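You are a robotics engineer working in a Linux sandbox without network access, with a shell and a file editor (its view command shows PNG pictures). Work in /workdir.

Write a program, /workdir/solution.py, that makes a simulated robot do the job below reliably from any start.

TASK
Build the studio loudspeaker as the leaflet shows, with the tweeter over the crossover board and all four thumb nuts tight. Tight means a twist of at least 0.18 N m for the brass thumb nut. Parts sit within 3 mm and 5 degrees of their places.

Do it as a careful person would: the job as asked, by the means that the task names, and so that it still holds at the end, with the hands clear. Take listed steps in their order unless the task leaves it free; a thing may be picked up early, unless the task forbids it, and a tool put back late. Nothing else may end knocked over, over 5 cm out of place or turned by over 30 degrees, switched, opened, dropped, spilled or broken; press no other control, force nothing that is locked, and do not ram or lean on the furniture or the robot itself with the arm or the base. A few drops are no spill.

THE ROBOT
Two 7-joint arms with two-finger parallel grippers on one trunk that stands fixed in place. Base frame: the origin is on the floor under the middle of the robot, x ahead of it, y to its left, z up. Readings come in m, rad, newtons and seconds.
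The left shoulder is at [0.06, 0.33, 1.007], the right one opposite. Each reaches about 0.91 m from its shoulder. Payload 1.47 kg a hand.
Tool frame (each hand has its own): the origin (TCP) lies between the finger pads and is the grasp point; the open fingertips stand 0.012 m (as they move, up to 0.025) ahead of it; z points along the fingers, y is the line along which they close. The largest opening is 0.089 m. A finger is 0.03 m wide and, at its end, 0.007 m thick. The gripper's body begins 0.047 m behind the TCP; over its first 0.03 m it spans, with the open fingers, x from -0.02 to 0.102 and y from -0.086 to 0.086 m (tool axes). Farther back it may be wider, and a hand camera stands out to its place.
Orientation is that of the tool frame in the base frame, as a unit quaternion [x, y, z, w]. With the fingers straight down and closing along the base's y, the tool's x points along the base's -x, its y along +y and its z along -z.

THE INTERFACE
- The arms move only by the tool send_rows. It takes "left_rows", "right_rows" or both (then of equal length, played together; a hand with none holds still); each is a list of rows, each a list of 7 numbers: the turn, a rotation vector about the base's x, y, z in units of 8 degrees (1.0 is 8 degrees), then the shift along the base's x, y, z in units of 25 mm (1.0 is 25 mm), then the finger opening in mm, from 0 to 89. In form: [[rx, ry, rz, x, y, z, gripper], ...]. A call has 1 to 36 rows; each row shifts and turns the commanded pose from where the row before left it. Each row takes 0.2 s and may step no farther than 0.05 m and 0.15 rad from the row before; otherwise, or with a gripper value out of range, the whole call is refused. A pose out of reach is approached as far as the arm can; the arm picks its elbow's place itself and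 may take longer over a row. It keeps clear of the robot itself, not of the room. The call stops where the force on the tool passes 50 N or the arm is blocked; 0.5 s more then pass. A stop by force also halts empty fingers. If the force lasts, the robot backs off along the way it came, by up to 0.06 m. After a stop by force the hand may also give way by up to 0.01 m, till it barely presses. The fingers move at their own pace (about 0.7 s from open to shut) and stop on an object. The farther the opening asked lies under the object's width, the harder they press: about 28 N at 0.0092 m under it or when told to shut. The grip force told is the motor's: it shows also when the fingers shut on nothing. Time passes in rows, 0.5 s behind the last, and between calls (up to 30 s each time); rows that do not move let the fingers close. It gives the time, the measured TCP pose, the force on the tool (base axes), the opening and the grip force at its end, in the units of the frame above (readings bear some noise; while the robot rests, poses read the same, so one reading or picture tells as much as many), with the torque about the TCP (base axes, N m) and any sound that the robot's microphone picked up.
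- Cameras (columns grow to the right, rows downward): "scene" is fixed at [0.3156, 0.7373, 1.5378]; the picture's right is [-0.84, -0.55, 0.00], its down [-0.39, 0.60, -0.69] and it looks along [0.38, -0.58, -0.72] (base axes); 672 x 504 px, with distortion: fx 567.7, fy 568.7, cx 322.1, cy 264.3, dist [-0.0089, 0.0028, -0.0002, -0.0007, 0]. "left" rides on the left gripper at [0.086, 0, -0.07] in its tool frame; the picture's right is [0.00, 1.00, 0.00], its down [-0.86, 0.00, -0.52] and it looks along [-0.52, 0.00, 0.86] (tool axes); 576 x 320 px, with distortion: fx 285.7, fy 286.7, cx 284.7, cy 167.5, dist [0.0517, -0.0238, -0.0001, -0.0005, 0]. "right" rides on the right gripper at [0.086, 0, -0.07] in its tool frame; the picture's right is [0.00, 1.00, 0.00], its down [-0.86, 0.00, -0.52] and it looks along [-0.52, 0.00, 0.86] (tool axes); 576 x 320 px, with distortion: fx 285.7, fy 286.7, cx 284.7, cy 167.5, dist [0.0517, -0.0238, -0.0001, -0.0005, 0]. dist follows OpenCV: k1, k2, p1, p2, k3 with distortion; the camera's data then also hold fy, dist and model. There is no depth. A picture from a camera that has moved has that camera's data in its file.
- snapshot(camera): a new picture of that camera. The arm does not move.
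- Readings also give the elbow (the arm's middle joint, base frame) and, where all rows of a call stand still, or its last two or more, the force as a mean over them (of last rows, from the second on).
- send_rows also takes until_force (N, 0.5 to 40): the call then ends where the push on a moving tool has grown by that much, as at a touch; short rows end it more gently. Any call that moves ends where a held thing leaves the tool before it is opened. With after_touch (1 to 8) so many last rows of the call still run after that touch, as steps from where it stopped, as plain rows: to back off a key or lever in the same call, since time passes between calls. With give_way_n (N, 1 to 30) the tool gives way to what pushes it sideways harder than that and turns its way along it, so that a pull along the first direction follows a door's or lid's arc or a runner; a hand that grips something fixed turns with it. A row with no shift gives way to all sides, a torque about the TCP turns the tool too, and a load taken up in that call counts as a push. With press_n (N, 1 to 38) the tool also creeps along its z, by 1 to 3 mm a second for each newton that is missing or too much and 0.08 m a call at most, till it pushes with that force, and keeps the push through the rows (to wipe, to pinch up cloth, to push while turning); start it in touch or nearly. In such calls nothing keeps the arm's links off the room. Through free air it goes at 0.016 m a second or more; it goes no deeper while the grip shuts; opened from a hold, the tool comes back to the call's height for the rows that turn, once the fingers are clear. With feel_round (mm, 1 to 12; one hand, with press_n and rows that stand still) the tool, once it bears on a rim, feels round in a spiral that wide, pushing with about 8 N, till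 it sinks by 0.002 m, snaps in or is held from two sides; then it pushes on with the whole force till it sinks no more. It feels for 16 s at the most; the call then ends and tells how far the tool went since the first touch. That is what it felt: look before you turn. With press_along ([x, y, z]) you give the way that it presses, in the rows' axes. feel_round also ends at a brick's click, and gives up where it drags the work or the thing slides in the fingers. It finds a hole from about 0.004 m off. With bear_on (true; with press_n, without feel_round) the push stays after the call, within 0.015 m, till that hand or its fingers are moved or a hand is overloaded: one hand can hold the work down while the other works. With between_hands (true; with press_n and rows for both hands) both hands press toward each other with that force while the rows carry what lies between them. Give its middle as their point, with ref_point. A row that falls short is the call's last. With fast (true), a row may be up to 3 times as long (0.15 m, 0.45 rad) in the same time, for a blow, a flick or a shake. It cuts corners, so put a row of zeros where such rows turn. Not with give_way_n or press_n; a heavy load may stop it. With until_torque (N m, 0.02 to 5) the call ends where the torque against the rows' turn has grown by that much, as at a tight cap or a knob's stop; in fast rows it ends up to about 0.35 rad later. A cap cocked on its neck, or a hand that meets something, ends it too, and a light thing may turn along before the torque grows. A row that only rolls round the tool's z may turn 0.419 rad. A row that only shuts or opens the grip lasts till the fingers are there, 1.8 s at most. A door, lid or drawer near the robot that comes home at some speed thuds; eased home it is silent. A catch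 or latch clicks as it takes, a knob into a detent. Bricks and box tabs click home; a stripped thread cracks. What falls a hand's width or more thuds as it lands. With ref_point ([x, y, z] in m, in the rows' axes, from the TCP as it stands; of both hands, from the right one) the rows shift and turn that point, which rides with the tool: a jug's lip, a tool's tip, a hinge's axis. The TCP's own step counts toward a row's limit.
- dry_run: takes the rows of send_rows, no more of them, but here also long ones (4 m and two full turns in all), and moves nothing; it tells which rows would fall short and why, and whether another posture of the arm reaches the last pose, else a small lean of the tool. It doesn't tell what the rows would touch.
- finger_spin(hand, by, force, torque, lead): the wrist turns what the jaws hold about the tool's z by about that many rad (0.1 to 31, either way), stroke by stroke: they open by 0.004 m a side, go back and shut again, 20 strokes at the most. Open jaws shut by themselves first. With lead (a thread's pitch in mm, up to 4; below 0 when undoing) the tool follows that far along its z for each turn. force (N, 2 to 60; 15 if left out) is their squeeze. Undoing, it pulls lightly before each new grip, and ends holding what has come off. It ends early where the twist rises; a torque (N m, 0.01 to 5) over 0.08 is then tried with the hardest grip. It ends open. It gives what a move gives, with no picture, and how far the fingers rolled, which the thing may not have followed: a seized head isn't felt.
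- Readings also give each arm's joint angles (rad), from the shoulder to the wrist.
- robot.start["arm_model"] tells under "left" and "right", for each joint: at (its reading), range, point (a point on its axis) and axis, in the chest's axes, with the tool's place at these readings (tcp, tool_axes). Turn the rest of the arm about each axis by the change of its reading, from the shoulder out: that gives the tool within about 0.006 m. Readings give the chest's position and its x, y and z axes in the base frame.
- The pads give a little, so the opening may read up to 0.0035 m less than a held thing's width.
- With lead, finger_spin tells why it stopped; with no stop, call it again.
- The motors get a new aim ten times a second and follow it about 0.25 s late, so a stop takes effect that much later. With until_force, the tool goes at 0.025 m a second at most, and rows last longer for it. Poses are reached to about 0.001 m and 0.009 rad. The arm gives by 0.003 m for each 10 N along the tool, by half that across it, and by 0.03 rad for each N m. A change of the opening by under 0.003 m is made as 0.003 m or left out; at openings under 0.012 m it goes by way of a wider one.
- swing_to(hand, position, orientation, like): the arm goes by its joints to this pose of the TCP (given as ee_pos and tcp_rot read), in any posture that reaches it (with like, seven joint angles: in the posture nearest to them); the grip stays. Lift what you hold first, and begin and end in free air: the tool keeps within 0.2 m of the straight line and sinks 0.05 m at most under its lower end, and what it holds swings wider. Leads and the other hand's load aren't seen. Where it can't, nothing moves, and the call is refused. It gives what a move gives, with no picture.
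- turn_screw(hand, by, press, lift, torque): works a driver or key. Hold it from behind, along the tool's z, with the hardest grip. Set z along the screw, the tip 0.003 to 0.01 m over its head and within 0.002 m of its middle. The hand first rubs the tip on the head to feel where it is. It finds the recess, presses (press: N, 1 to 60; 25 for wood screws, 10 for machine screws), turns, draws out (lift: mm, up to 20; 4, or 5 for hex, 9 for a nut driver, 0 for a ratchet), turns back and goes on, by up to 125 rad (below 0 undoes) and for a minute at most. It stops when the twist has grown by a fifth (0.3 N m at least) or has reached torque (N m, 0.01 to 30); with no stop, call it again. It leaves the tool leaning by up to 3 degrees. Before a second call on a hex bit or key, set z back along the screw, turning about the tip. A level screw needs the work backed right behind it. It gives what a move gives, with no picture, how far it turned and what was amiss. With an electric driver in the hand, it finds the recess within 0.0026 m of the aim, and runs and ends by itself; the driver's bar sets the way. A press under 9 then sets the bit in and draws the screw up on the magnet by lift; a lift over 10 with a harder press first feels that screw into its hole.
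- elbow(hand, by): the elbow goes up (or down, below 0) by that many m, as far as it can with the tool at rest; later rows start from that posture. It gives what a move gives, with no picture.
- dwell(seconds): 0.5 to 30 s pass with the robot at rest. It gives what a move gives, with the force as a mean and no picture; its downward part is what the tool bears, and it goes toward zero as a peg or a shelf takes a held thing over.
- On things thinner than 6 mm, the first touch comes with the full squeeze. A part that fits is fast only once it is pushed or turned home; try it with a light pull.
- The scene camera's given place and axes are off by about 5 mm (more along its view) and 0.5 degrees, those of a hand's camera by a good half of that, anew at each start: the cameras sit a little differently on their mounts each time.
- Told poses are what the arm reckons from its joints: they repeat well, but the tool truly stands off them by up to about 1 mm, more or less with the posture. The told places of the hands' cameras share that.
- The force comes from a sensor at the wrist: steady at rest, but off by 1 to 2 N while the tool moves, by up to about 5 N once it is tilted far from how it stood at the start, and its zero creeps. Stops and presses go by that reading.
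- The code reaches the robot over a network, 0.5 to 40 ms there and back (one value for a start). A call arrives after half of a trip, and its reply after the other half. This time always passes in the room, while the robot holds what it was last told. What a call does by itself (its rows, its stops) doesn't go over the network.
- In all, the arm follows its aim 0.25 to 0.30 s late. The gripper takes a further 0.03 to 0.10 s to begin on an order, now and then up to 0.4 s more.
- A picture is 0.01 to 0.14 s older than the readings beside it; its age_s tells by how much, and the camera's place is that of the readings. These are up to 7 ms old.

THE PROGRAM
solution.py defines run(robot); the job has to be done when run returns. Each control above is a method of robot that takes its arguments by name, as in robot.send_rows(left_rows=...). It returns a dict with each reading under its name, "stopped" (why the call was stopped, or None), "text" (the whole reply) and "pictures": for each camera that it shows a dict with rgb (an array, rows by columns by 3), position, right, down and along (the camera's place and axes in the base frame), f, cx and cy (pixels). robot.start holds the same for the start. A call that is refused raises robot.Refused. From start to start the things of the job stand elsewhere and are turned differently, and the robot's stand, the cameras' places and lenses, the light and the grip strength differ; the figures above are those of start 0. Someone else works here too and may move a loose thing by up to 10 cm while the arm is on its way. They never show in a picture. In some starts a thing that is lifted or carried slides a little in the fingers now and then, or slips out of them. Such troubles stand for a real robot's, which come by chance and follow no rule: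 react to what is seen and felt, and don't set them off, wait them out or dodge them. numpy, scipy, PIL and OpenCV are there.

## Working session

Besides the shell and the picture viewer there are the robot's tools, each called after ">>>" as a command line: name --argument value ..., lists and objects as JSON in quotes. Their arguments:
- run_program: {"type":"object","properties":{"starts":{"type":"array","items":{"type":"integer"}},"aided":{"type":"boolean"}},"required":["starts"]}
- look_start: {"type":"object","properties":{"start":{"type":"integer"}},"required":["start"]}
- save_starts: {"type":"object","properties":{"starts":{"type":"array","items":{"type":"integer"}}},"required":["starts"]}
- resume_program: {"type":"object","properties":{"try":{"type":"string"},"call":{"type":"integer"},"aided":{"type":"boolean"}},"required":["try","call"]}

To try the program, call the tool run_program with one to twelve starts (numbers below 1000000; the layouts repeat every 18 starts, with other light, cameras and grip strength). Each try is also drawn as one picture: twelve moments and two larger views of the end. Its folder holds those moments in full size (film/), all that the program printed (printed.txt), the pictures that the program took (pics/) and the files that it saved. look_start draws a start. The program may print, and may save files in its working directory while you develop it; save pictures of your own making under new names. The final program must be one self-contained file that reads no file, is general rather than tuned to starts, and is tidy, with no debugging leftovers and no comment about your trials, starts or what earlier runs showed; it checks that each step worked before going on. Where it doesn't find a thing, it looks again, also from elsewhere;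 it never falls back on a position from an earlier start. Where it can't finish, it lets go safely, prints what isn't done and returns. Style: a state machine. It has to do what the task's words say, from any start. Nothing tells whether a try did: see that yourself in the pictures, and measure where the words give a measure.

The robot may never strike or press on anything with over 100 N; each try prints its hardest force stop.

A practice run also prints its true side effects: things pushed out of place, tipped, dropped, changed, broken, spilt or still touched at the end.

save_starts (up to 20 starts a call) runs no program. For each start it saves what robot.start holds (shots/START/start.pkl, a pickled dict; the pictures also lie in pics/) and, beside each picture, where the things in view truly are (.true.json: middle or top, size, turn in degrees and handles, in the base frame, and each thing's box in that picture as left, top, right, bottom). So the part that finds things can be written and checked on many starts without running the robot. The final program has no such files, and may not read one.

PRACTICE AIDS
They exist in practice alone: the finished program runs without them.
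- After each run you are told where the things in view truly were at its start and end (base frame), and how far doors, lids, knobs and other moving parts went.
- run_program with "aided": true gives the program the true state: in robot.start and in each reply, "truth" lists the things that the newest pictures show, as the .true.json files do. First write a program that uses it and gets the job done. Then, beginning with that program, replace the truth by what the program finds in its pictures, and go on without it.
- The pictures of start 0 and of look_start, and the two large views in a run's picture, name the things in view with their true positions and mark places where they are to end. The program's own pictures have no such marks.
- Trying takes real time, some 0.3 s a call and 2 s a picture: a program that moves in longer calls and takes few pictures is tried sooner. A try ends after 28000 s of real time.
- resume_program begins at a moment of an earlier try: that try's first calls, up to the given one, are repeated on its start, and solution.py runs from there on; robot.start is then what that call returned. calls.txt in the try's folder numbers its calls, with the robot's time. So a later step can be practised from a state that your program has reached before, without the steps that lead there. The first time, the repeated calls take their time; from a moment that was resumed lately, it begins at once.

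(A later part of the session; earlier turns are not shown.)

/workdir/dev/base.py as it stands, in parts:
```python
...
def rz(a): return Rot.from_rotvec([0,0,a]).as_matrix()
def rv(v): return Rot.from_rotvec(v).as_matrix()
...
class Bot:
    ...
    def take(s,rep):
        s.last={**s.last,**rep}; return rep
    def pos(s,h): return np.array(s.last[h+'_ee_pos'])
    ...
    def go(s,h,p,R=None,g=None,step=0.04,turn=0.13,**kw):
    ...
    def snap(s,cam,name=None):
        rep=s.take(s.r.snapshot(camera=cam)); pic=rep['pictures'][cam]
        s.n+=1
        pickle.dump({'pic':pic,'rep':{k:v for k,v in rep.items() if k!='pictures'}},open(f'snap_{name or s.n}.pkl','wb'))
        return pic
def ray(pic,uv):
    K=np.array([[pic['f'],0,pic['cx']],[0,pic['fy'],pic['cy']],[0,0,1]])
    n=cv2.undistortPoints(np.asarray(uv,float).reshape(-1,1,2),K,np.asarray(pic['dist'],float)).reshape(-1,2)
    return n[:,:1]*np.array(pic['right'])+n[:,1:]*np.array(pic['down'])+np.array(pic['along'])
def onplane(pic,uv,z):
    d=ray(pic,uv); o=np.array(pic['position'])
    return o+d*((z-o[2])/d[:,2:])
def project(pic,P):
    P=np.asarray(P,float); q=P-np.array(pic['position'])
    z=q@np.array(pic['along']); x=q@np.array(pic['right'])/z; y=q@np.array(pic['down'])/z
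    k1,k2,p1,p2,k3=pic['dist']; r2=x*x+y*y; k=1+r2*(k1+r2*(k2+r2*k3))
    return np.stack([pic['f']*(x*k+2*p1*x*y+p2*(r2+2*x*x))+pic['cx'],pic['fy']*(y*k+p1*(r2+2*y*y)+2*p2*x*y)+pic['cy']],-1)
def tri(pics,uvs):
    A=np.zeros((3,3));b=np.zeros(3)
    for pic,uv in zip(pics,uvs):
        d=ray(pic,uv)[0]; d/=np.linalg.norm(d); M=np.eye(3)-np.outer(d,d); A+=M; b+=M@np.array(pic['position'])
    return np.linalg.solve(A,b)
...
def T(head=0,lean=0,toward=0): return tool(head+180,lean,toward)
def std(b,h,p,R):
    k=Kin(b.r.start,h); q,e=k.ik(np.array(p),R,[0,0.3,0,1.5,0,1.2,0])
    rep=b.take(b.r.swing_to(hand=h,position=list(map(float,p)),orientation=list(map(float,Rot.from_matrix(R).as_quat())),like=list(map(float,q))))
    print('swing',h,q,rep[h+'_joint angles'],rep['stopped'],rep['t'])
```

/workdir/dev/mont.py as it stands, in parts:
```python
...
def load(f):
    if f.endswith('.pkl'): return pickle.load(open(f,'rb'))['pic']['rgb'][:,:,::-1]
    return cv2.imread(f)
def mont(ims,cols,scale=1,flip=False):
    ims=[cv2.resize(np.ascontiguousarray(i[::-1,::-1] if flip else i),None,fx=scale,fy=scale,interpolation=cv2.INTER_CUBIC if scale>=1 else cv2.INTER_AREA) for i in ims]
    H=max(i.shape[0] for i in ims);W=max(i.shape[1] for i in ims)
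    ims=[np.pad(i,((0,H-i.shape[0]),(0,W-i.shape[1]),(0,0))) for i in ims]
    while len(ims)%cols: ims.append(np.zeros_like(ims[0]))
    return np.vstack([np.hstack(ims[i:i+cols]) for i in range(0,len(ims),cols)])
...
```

View /workdir/my/a.png

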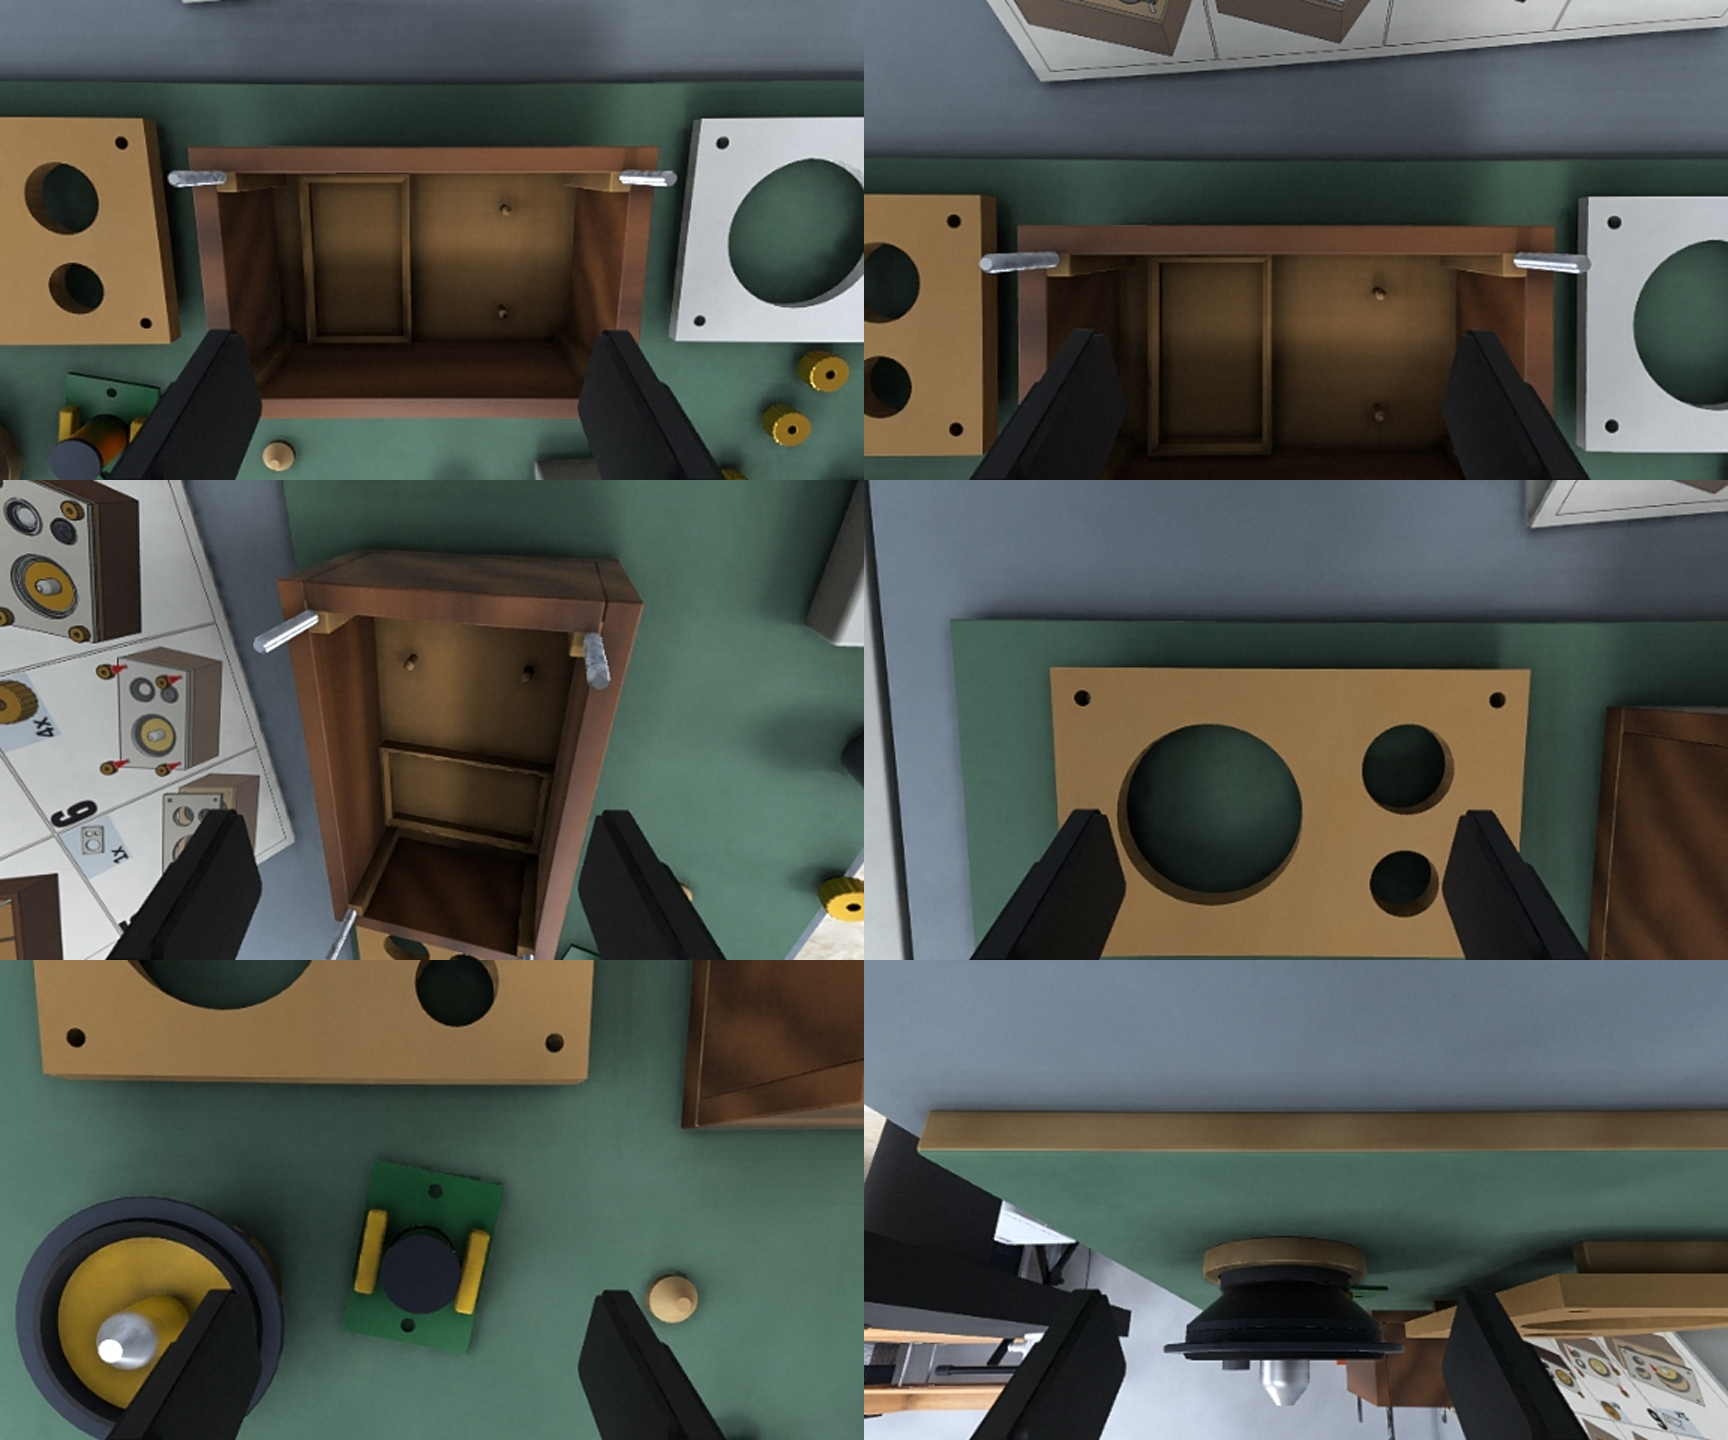

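```bash
cd /workdir; cat > dev/meas.py <<'EOF'
import sys; sys.path.insert(0,'/workdir/dev')
from base import *
from scipy.optimize import least_squares
def L(run,n): return pickle.load(open(f'/workdir/runs/{run}/snap_{n}.pkl','rb'))['pic']
def corr(pic,d):
    A=np.array([pic['right'],pic['down'],pic['along']]).T; A=Rot.from_matrix(A).as_matrix()
    B=A@rv(d[3:]); return {**pic,'position':np.array(pic['position'])+A@d[:3],'right':B[:,0],'down':B[:,1],'along':B[:,2]}
def circle(x,y,r,z,n=40):
    a=np.arange(n)*2*np.pi/n; c,s=np.cos(a),np.sin(a)
    return np.c_[x+r*c,y+r*s,z+0*a,-s,c,0*a]
def line(a,b,n=20):
    a,b=np.array(a,float),np.array(b,float); t=(np.arange(n)+1)[:,None]/(n+1); d=(b-a)/np.linalg.norm(b-a)
    return np.c_[a+t*(b-a),np.tile(d,(n,1))]
def rect(x,y,hx,hy,z,n=20):
    c=[(x-hx,y-hy,z),(x+hx,y-hy,z),(x+hx,y+hy,z),(x-hx,y+hy,z)]
    return np.vstack([line(c[i],c[(i+1)%4],n) for i in range(4)])
FM=np.zeros((320,576),np.uint8)
cv2.fillPoly(FM,[np.array([(135,213),(165,213),(182,270),(165,320),(65,320)]),np.array([(395,213),(425,213),(500,320),(400,320),(378,270)])],1)
def edges(pic,E,N):
    uv=project(pic,E[:,:3]); t=project(pic,E[:,:3]+1e-4*E[:,3:])-uv; t/=np.linalg.norm(t,axis=1)[:,None]; n=t[:,::-1]*[1,-1]
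    s=np.arange(-N-1,N+1.01,0.5); q=(uv[:,None]+s[None,:,None]*n[:,None]).astype(np.float32)
    im=cv2.GaussianBlur(pic['rgb'].astype(np.float32),(0,0),0.6)
    pr=cv2.remap(im,q[...,0],q[...,1],cv2.INTER_CUBIC); g=np.linalg.norm(pr[:,2:]-pr[:,:-2],axis=2); s=s[1:-1]
    k=np.argmax((g*np.exp(-0.5*(s/N)**2))[:,1:-1],1)+1; i=np.arange(len(k)); a,b,c=g[i,k-1],g[i,k],g[i,k+1]
    off=s[k]+0.5*np.clip(0.5*(a-c)/np.minimum(a-2*b+c,-1e-6),-1,1)
    ok=(b>4)&(uv[:,0]>4)&(uv[:,0]<571)&(uv[:,1]>4)&(uv[:,1]<315)&((E[:,:3]-pic['position'])@pic['along']>0.03)
    ok&=FM[np.clip(uv[:,1],0,319).astype(int),np.clip(uv[:,0],0,575).astype(int)]==0
    return uv+off[:,None]*n,n,ok
def fit(pics,model,x0,d0=None,freecam=False,Ns=(6,4,3,2,2),show=None,scale=2):
    x=np.r_[np.zeros(6) if d0 is None else d0,x0]; base=x.copy()
    for N in Ns:
        obs=[edges(corr(p,x[:6]),model(x[6:]),N) for p in pics]
        def res(x):
            E=model(x[6:])
            return np.concatenate([((project(corr(p,x[:6]),E[:,:3])-o)*n).sum(1)[ok] for p,(o,n,ok) in zip(pics,obs)]+[(x-base)[:6]*(30 if freecam else 1e6),(x-base)[6:]*30])
        r=least_squares(res,x,loss='cauchy',f_scale=N/5,x_scale=1e-3); x=r.x
    print('median res',np.median(np.abs(r.fun)).round(2),'n',len(r.fun))
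    if show:
        from mont import mont
        cv2.imwrite(show,mont([draw(corr(p,x[:6]),model(x[6:]),scale) for p in pics],2))
    return x[:6],x[6:]
def draw(pic,E,scale=2):
    im=cv2.resize(np.ascontiguousarray(pic['rgb'][:,:,::-1]),None,fx=scale,fy=scale,interpolation=cv2.INTER_CUBIC)
    for u in project(pic,E[:,:3]):
        if np.abs(u).max()<2000: cv2.circle(im,tuple(int(round(v)) for v in (u+0.5)*scale-0.5),1,(0,0,255),-1)
    return im
EOF
python3 -c "
from dev.meas import *
R='004_start0'
def uv(x,y): return ((x%864+.5)/1.5-.5,(y%480+.5)/1.5-.5)
p=L(R,'c10')
print(onplane(p,[uv(*a) for a in [(1051,668),(1530,669),(1082,698),(1497,700),(1118,813),(1302,813),(1362,770),(1454,770),(1370,883),(1438,883)]],0.78)-[0.735,0.395,0])
def baffle(x):
    cx,cy,z,hx,hy,r0,wy,wr,tx,ty,tr,px,py,pr=x
    return np.vstack([rect(cx,cy,0.07,0.11,z,30)]+[circle(cx+a*hx,cy+b*hy,r0,z,12) for a in (-1,1) for b in (-1,1)]+[circle(cx,cy+wy,wr,z,60),circle(cx+tx,cy+ty,tr,z),circle(cx+px,cy+py,pr,z)])
pics=[L(R,f'c{i}') for i in (9,10,11,12)]
d,x=fit(pics,baffle,[0.735,0.395,0.78,0.056,0.096,0.004,0.04,0.044,0.024,-0.055,0.022,-0.034,-0.055,0.017],freecam=True,Ns=(10,8,6,4,3,2,2),show='my/a.png',scale=1.5)
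print(d*1000,x*1000)
np.save('my/d0left.npy',d)
"
```

```text
[[ 0.0689  0.1084  0.78  ]
 [ 0.069  -0.1077  0.78  ]
 [ 0.0555  0.0954  0.78  ]
 [ 0.0551 -0.0939  0.78  ]
 [ 0.0018  0.0814  0.78  ]
 [ 0.0017 -0.0052  0.78  ]
 [ 0.0224 -0.0332  0.78  ]
 [ 0.0226 -0.0759  0.78  ]
 [-0.0324 -0.038   0.78  ]
 [-0.0321 -0.0704  0.78  ]]
median res 0.1 n 1000
[ 1.9888 -0.2896 -1.3147 -0.1099  0.6839 -2.3639] [734.7891 393.8118 778.7229  55.9833  95.9892   3.6188  37.9602  44.2892  22.9305 -55.9291  21.6717 -33.0483 -55.9022  16.6577]
```

```bash
cd /workdir; python3 -c "
from dev.meas import *
R='004_start0'; d=np.load('my/d0left.npy')
def uv(x,y): return ((x%864+.5)/1.5-.5,(y%480+.5)/1.5-.5)
C=lambda n: corr(L(R,n),d)
c1,c2,c4,c13,c16=C('c1'),C('c2'),C('c4'),C('c13'),C('c16')
o=np.array([0.717,0.119,0])
for name,pts in dict(corner=[(658,147),(1554,227),(279,579)],studtop=[(671,179),(1583,264),(258,645)],studbase=[(622,177),(1517,261),(315,618)],pinfar=[(507,211),(1381,295),(409,666)],pinnear=[(505,314),(1381,416),(529,677)],bayfar=[(411,176),(1271,258),(381,748)],baynear=[(411,343),(1272,455),(552,772)]).items():
    print(name,(tri([c1,c2,c4],[uv(*a) for a in pts])-o)*1000)
print('bay',(onplane(c2,[uv(*a) for a in [(1148,258),(1271,258),(1148,455),(1272,455),(1158,265),(1262,265),(1158,445),(1262,445)]],0.770)-o)*1000)
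print('pcb',(onplane(c13,[uv(*a) for a in [(373,1160),(503,1184),(345,1330),(468,1353),(435,1191),(408,1325)]],0.754)-[0.584,0.352,0])@rz(np.radians(-11))*1000)
# woofer profile, side view
def side(p,u,y):
    r=ray(p,u); o=np.array(p['position']); q=o+r*((y-o[1])/r[:,1:]); return q
print('woofer',(side(c16,[uv(*a) for a in [(1166,1350),(1404,1350),(1187,1342),(1382,1342),(1187,1327),(1220,1290),(1350,1290),(1262,1362),(1308,1362),(1262,1383),(1277,1404),(1293,1404),(1204,1262),(1204,1275),(1366,1262)]],0.459)-[0.565,0.459,0])*1000)
from dev.mont import mont
crop=lambda run,n,x,y,w,h: L(run,n)['rgb'][y:y+h,x:x+w,::-1]
ims=[crop(R,'c16',190,150,190,160)[::-1,::-1],crop(R,'c13',190,110,190,160),np.clip(crop(R,'c2',170,150,190,160)*2.0,0,255).astype('uint8'),crop(R,'c18',190,140,190,160),crop(R,'c19',190,110,190,160),crop(R,'c20',190,100,190,160)]
cv2.imwrite('my/a.png',mont(ims,3,3))
"
```

```text
corner [  68.7255 -109.891   835.6509]
studtop [ 55.5416 -96.1753 874.2327]
studbase [ 54.952  -94.9853 835.4567]
pinfar [ 33.1367 -52.0962 775.3128]
pinnear [-34.828  -52.7454 774.2771]
bayfar [ 54.2423   8.5986 774.7332]
baynear [-56.2424   8.7505 772.6366]
bay [[ 53.5261  78.8291 770.    ]
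 [ 53.5175   9.2631 770.    ]
 [-57.8291  78.8816 770.    ]
 [-58.4238   8.6383 770.    ]
 [ 49.5678  73.2509 770.    ]
 [ 49.5386  14.3936 770.    ]
 [-52.2696  73.282  770.    ]
 [-52.7572  14.3448 770.    ]]
pcb [[ 42.5637  32.0145 754.    ]
 [ 43.5051 -31.4584 754.    ]
 [-42.4405  30.3468 754.    ]
 [-42.2487 -32.0788 754.    ]
 [ 33.8519   0.0139 754.    ]
 [-33.9896   0.1222 754.    ]]Traceback (most recent call last):
  File "<string>", line 15, in <module>
    print('woofer',(side(c16,[uv(*a) for a in [(1166,1350),(1404,1350),(1187,1342),(1382,1342),(1187,1327),(1220,1290),(1350,1290),(1262,1362),(1308,1362),(1262,1383),(1277,1404),(1293,1404),(1204,1262),(1204,1275),(1366,1262)]],0.459)-[0.565,0.459,0])*1000)
                    ~~~~^^^^^^^^^^^^^^^^^^^^^^^^^^^^^^^^^^^^^^^^^^^^^^^^^^^^^^^^^^^^^^^^^^^^^^^^^^^^^^^^^^^^^^^^^^^^^^^^^^^^^^^^^^^^^^^^^^^^^^^^^^^^^^^^^^^^^^^^^^^^^^^^^^^^^^^^^^^^^^^^^^^^^^^^^^^^^^^^^^^^^^^^^^^^^^^^^^^^^^^^^^^^^^^^^^^
  File "<string>", line 14, in side
    r=ray(p,u); o=np.array(p['position']); q=o+r*((y-o[1])/r[:,1:]); return q
                                               ~^^~~~~~~~~~~~~~~~~~
ValueError: operands could not be broadcast together with shapes (15,3) (15,2) 
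```

View /workdir/my/a.png

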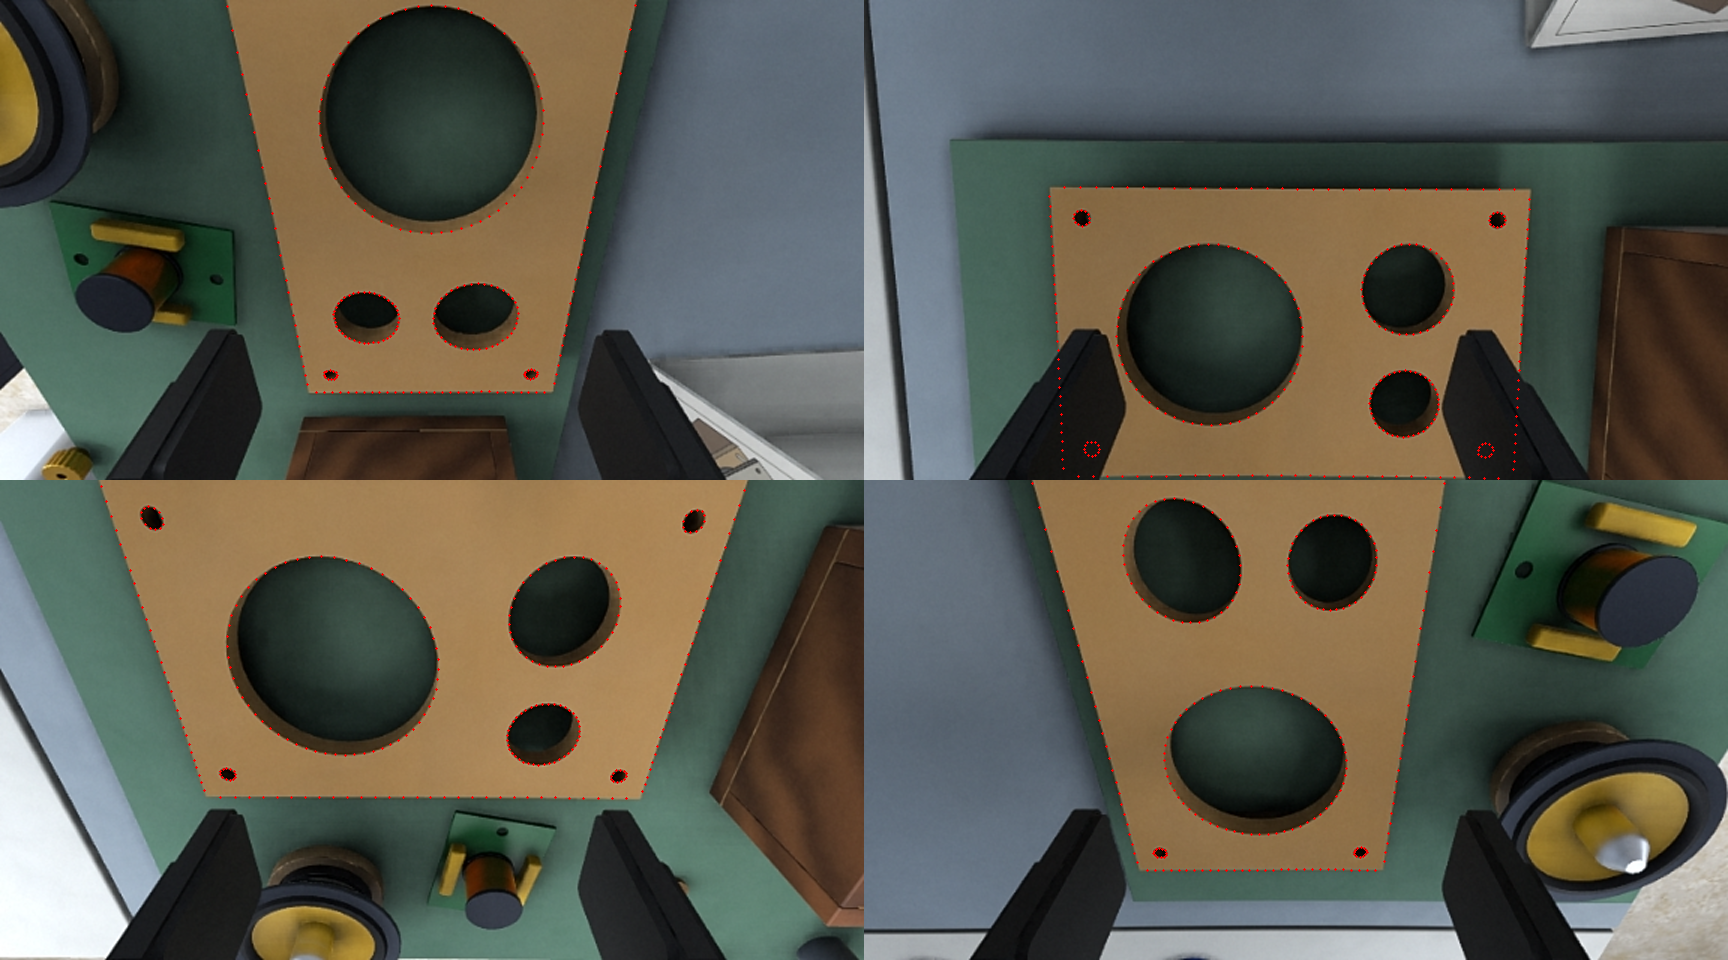

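```bash
cd /workdir; python3 -c "
from dev.meas import *
R='004_start0'; d=np.load('my/d0left.npy')
def uv(x,y): return ((x%864+.5)/1.5-.5,(y%480+.5)/1.5-.5)
C=lambda n: corr(L(R,n),d)
c16=C('c16')
def side(p,u,y):
    r=ray(p,u); o=np.array(p['position']); q=o+r*((y-o[1])/r[:,1:2]); return q
print('woofer',((side(c16,[uv(*a) for a in [(1166,1350),(1404,1350),(1187,1342),(1382,1342),(1187,1327),(1220,1290),(1350,1290),(1262,1362),(1308,1362),(1262,1383),(1277,1404),(1293,1404),(1204,1262),(1204,1275),(1366,1262)]],0.459)-[0.565,0.459,0])*1000)[:,[0,2]].round(1).tolist())
from dev.mont import mont
crop=lambda run,n,x,y,w,h: L(run,n)['rgb'][y:y+h,x:x+w,::-1]
ims=[crop(R,'c16',190,150,190,160)[::-1,::-1],crop(R,'c18',190,140,190,160),crop(R,'c19',190,110,190,160),crop(R,'c20',190,100,190,160)]
cv2.imwrite('my/a.png',mont([np.clip(i*1.7,0,255).astype('uint8') for i in ims],4,2.4))
"
```

```text
woofer [[-52.8, 792.8], [53.0, 793.1], [-43.8, 789.5], [43.5, 789.7], [-44.3, 783.1], [-30.4, 766.6], [30.3, 766.7], [-10.1, 798.1], [10.2, 798.1], [-9.9, 806.6], [-3.3, 814.8], [3.6, 814.8], [-38.7, 753.3], [-38.3, 759.5], [38.6, 753.5]]
```

View /workdir/my/a.png

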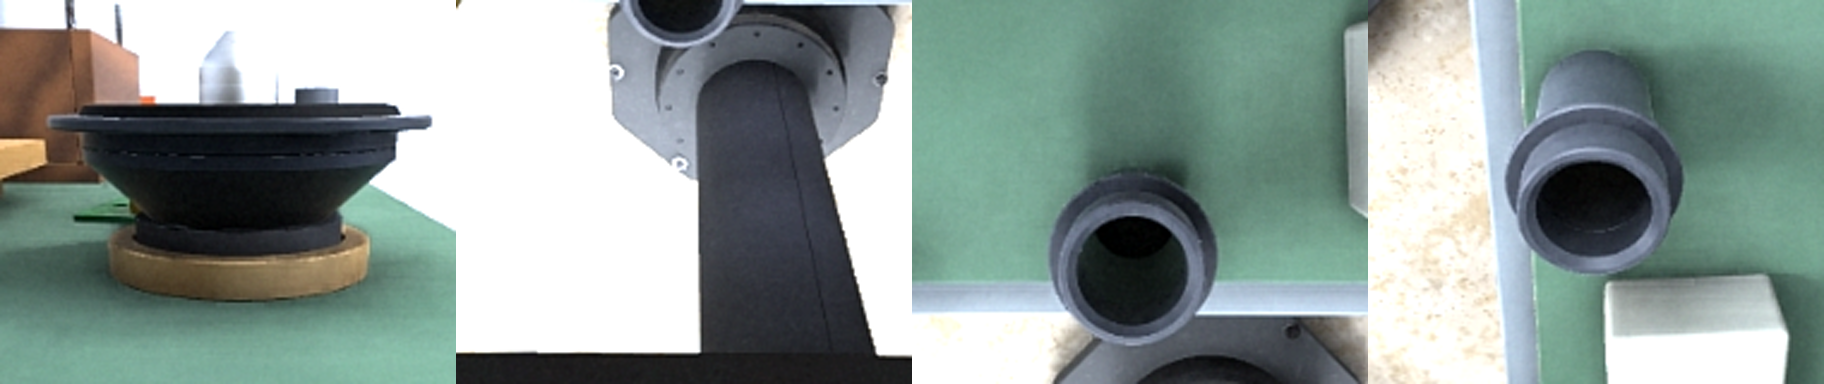

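```bash
cd /workdir; python3 -c "
from dev.meas import *
R='004_start0'; d=np.load('my/d0left.npy')
def cab(x):
    cx,cy,z,wall=x
    return np.vstack([rect(cx,cy,0.07,0.11,z,30),rect(cx,cy,0.07-wall,0.11-wall,z,30)])
_,x=fit([L(R,f'c{i}') for i in range(9)],cab,[0.717,0.119,0.835,0.012],d,Ns=(3,2,2)); print('cab',x*1000)
c=x
def bay(x):
    by,bz,ox,oy,ix,iy=x
    return np.vstack([rect(c[0],c[1]+by,ox,oy,bz,20),rect(c[0],c[1]+by,ix,iy,bz,20)])
_,x=fit([L(R,f'c{i}') for i in (1,2,3,4,7)],bay,[0.044,0.773,0.055,0.034,0.051,0.029],d,Ns=(2,2,1.5)); print('bay',x*1000)
def port(x):
    cx,cy,z,ro,ri,zf,rf=x
    return np.vstack([circle(cx,cy,ro,z),circle(cx,cy,ri,z),circle(cx,cy,rf,zf)])
_,x=fit([L(R,f'c{i}') for i in (19,20)],port,[0.501,0.099,0.808,0.017,0.013,0.797,0.021],d,Ns=(4,3,2,2)); print('port',x*1000)
def xo(x):
    cx,cy,z,r=x
    return circle(cx,cy,r,z)
_,x=fit([L(R,f'c{i}') for i in (9,11,12,13)],xo,[0.584,0.352,0.785,0.015],d,Ns=(4,3,2,2)); print('coil',x*1000)
def wo(x):
    cx,cy,z,r,zy,ry=x
    return np.vstack([circle(cx,cy,r,z),circle(cx,cy,ry,zy)])
_,x=fit([L(R,f'c{i}') for i in (12,13,14,15)],wo,[0.565,0.459,0.794,0.052,0.794,0.036],d,Ns=(5,4,3,2,2)); print('woofer',x*1000)
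def uv(x,y): return ((x%864+.5)/1.5-.5,(y%480+.5)/1.5-.5)
print('caps',((onplane(corr(L(R,'c13'),d),[uv(*a) for a in [(368,1211),(387,1213),(354,1290),(373,1294),(472,1232),(490,1235),(455,1312),(474,1315)]],0.763)-[0.584,0.352,0])@rz(np.radians(-11))*1000)[:,:2].round(1).tolist())
"
cat > dev/explore4.py <<'EOF'
def run(robot):
    b=Bot(robot)
    std(b,'right',[0.48,-0.33,1.05],T(0))
    std(b,'left',[0.48,0.33,1.05],T(0))
    h='right'
    views=[((0.73,-0.155,0.88),T(-90)),((0.75,-0.155,0.88),T(0,25)),((0.72,-0.155,0.88),T(0)),((0.72,-0.155,0.88),T(90)),
      ((0.522,-0.198,0.84),T(0,20)),((0.522,-0.198,0.83),T(0)),((0.522,-0.198,0.83),T(90)),((0.522,-0.198,0.83),T(-90)),((0.522,-0.28,0.795),T(-90,40,90)),
      ((0.55,-0.105,0.84),T(0)),((0.546,-0.105,0.81),T(0)),((0.546,-0.105,0.82),T(-90)),((0.535,-0.014,0.87),T(0,20)),((0.535,-0.014,0.87),T(90))]
    for i,(p,R) in enumerate(views):
        b.go(h,p,R); b.snap(h,f'r{i}')
    # tracking: rows against the commanded pose
    b.go(h,[0.55,-0.25,0.95],T(0))
    p0=b.pos(h)
    for k in range(12):
        d=np.array([0.02,0.01,-0.03])*(1 if k%2==0 else -1)
        b.take(robot.send_rows(right_rows=[[0,0,0,*map(float,d/0.025),89]])); print(k,(b.pos(h)-p0-d*(k%2==0))*1000,b.last['t'])
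        if k%3==2: b.take(robot.dwell(seconds=1)); print('  dwell',(b.pos(h)-p0-d*(k%2==0))*1000)
    p0=b.pos(h)
    for k in range(10):
        b.take(robot.send_rows(right_rows=[[0,0,0,0.0003/0.025,0,0,89]])); print('small',k,(b.pos(h)-p0)*1000)
    for g in (70,56,44,34,26,12,0):
        b.take(robot.send_rows(right_rows=[[0,0,0,0,0,0,g]])); print(g,b.last['right_opening'],b.last['right_grip_force']); b.snap(h,f'g{g}')
    print(robot.dry_run(right_rows=[[0,0,0,4,0,0,0]]*3))
EOF
cat dev/base.py dev/explore4.py > solution.py
```

```text
median res 0.35 n 1692
cab [716.4052 119.051  836.1087  11.7516]
median res 0.41 n 777
bay [ 43.6225 770.1982  55.0914  34.6238  51.103   29.3635]
median res 0.17 n 252
port [500.7285  98.8575 805.6647  17.4292  12.8751 796.2101  20.5068]
median res 0.25 n 170
coil [583.9343 351.9466 784.3945  16.9341]
median res 0.24 n 279
woofer [564.714  459.0418 793.221   51.891  792.773   35.932 ]
caps [[19.2, 29.0], [20.0, 20.2], [-18.8, 28.6], [-19.0, 19.5], [19.0, -20.4], [19.2, -28.9], [-20.0, -20.3], [-19.7, -29.4]]
```

>>> run_program --starts '[0]'

```text
start 0: the program ran to its end; ended at 77 s after 72 calls; force stops 0; side effects: none; picture: runs/005_start0/film.png
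truly, at the start (base frame, m): crossover board middle [0.584, 0.353, 0.769], turned 79.0 degrees; damping block middle [0.535, -0.014, 0.767], turned 3.0 degrees; baffle board middle [0.735, 0.395, 0.774], turned -90.0 degrees; woofer middle [0.565, 0.46, 0.784], turned -90.0 degrees; tweeter middle [0.522, -0.198, 0.769], turned 51.0 degrees; bass port tube middle [0.501, 0.1, 0.78], turned -31.0 degrees; loudspeaker face plate middle [0.735, -0.155, 0.772], turned -90.0 degrees; brass thumb nut middle [0.639, -0.154, 0.761], turned 0.0 degrees; brass thumb nut middle [0.598, -0.135, 0.761], turned -88.0 degrees; brass thumb nut middle [0.481, 0.194, 0.761], turned 178.0 degrees; brass thumb nut middle [0.546, -0.105, 0.761], turned 139.0 degrees; loudspeaker kit board middle [0.655, 0.12, 0.754], turned -90.0 degrees; loudspeaker cabinet middle [0.717, 0.12, 0.814], turned -90.0 degrees
truly, at the end (base frame, m): crossover board middle [0.584, 0.353, 0.769], turned 79.0 degrees; damping block middle [0.535, -0.014, 0.767], turned 3.0 degrees; baffle board middle [0.735, 0.395, 0.774], turned -90.0 degrees; woofer middle [0.565, 0.46, 0.784], turned -90.0 degrees; tweeter middle [0.522, -0.198, 0.769], turned 51.0 degrees; bass port tube middle [0.501, 0.1, 0.78], turned -31.0 degrees; loudspeaker face plate middle [0.735, -0.155, 0.772], turned -90.0 degrees; brass thumb nut middle [0.639, -0.154, 0.761], turned 0.0 degrees; brass thumb nut middle [0.598, -0.135, 0.761], turned -88.0 degrees; brass thumb nut middle [0.481, 0.194, 0.761], turned 178.0 degrees; brass thumb nut middle [0.546, -0.105, 0.761], turned 139.0 degrees; loudspeaker kit board middle [0.655, 0.12, 0.754], turned -90.0 degrees; loudspeaker cabinet middle [0.717, 0.12, 0.814], turned -90.0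 degrees
o [ 0.522 -0.198  0.83 ] -> [ 0.5226 -0.1984  0.829 ] rot err 0.28 F [-0.2, -0.1, 0.1] open 0.0888 None [-0.236, 0.269, 0.525, 2.176, -0.204, 0.738, -1.147]
right go [ 0.522 -0.198  0.83 ] -> [ 0.522  -0.1989  0.8279] rot err 30.1 F [0.3, -0.2, 0.3] open 0.0888 None [-0.911, 1.745, 1.84, 2.065, -1.604, 1.888, -3.063]
right go [ 0.522 -0.28   0.795] -> [ 0.5222 -0.1993  0.8279] rot err 49.56 F [0.0, -0.1, 0.4] open 0.0888 None [-0.911, 1.745, 1.84, 2.065, -1.604, 1.887, -3.063]
right go [ 0.55  -0.105  0.84 ] -> [ 0.5222 -0.1992  0.8279] rot err 120.0 F [0.1, 0.0, 0.3] open 0.0888 None [-0.911, 1.745, 1.84, 2.065, -1.604, 1.887, -3.063]
right go [ 0.546 -0.105  0.81 ] -> [ 0.5222 -0.1992  0.8279] rot err 120.0 F [0.1, 0.1, 0.2] open 0.0888 None [-0.911, 1.745, 1.84, 2.065, -1.604, 1.887, -3.063]
right go [ 0.546 -0.105  0.82 ] -> [ 0.5222 -0.1969  0.8279] rot err 30.0 F [0.3, 0.1, 0.1] open 0.0888 None [-0.899, 1.763, 1.85, 2.063, -1.616, 1.904, -3.06]
right go [ 0.535 -0.014  0.87 ] -> [ 0.5223 -0.197   0.8279] rot err 120.96 F [0.3, 0.0, 0.1] open 0.0888 None [-0.899, 1.761, 1.85, 2.063, -1.616, 1.904, -3.06]
right go [ 0.535 -0.014  0.87 ] -> [ 0.5341 -0.0138  0.8699] rot err 0.4 F [0.3, 0.2, -0.1] open 0.0888 None [-0.36, 1.55, 1.829, 1.658, -1.532, 1.827, -0.267]
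right go [ 0.55 -0.25  0.95] -> [ 0.5505 -0.25    0.9502] rot err 0.38 F [0.1, -0.4, 0.0] open 0.0888 None [-0.916, 1.503, 2.011, 1.854, -1.375, 1.967, 0.99]
0 [-1.1  0.6 -0.2] 45.2
1 [-0.5 -0.7  0.5] 46.1
2 [-0.6 -1.2 -0.1] 47.5
  dwell [-0.7 -1.2 -0. ]
3 [-0.2 -1.6  0. ] 49.8
4 [-0.2 -0.6  0.2] 50.5
5 [-0.9 -1.6  0.1] 51.5
  dwell [-0.8 -1.4  0. ]
6 [-0.5 -0.9  0.2] 53.7
7 [-0.1 -0.5  0.3] 55.2
8 [-0.2 -1.5  0.6] 56.7
  dwell [-0.2 -1.6  0.6]
9 [-0.5 -0.5 -0.4] 59.7
10 [-0.4 -1.6 -0. ] 60.4
11 [-0.4 -1.5 -0.1] 61.3
  dwell [-0.2 -1.2 -0.1]
small 0 [0. 0. 0.]
small 1 [0. 0. 0.]
small 2 [0.9 0.7 0.1]
small 3 [0.9 0.6 0.1]
small 4 [ 1.4 -0.3  0.1]
small 5 [ 1.3 -0.2  0.1]
small 6 [ 2.2  0.2 -0.1]
small 7 [ 2.2  0.1 -0.1]
small 8 [ 2.2  0.1 -0.1]
small 9 [ 2.2  0.1 -0.1]
70 0.0699 0.0
56 0.056 0.0
44 0.0439 0.0
34 0.0341 0.0
26 0.026 0.1
12 0.012 0.0
0 0.0 22.2
{'stopped': None, 'text': 'right hand would fall short: row 3 (row 3: the arm is stretched; short by 0.102 m and 0.0 rad; no clear posture reaches the last pose from here)', 'right hand would fall short': 'row 3 (row 3: the arm is stretched; short by 0.102 m and 0.0 rad; no clear posture reaches the last pose from here)', 'pictures': {}}
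```

```bash
cd /workdir; python3 -c "
from dev.meas import *
R='005_start0'
def baffle(x):
    cx,cy,z,hx,hy,r0,wy,wr,tx,ty,tr,px,py,pr=x
    return np.vstack([rect(cx,cy,0.07,0.11,z,30)]+[circle(cx+a*hx,cy+b*hy,r0,z,12) for a in (-1,1) for b in (-1,1)]+[circle(cx,cy+wy,wr,z,60),circle(cx+tx,cy+ty,tr,z),circle(cx+px,cy+py,pr,z)])
d,x=fit([L(R,f'r{i}') for i in range(4)],baffle,[0.735,-0.155,0.776,0.056,0.096,0.004,0.038,0.046,0.023,-0.056,0.024,-0.033,-0.056,0.019],freecam=True,Ns=(10,8,6,4,3,2,2))
print(d*1000,x*1000); np.save('my/d0right.npy',d)
def tw(x):
    cx,cy,z,ro,zf,rf=x
    return np.vstack([circle(cx,cy,ro,z),circle(cx,cy,rf,zf)])
_,x=fit([L(R,f'r{i}') for i in (4,5,6,7)],tw,[0.522,-0.198,0.786,0.022,0.772,0.028],d,Ns=(5,4,3,2,2)); print('tw',x*1000)
from dev.mont import mont
ims=[np.clip(draw(corr(L(R,f'r{i}'),d),tw(x),2.5)[300:780,460:960]*2.2,0,255).astype('uint8') for i in (4,5,6)]
ims+=[np.clip(cv2.resize(L(R,f'g{g}')['rgb'][120:,100:476,::-1],None,fx=1.33,fy=1.33)*2.0,0,255).astype('uint8') for g in (56,26,0)]
cv2.imwrite('my/a.png',np.vstack([mont(ims[:3],3),mont(ims[3:],3)]))
"
```

```text
median res 0.14 n 998
[-0.3038  3.4605  2.9034 -1.2888  3.1761  1.9643] [ 733.9232 -155.2581  777.6004   55.9431   95.841     3.5271   37.9963   46.7126   23.002   -55.9069   23.9831  -33.0117  -55.952    17.9999]
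median res 0.46 n 305
tw [ 521.094  -198.1316  788.756    22.479   777.5151   27.7305]
```

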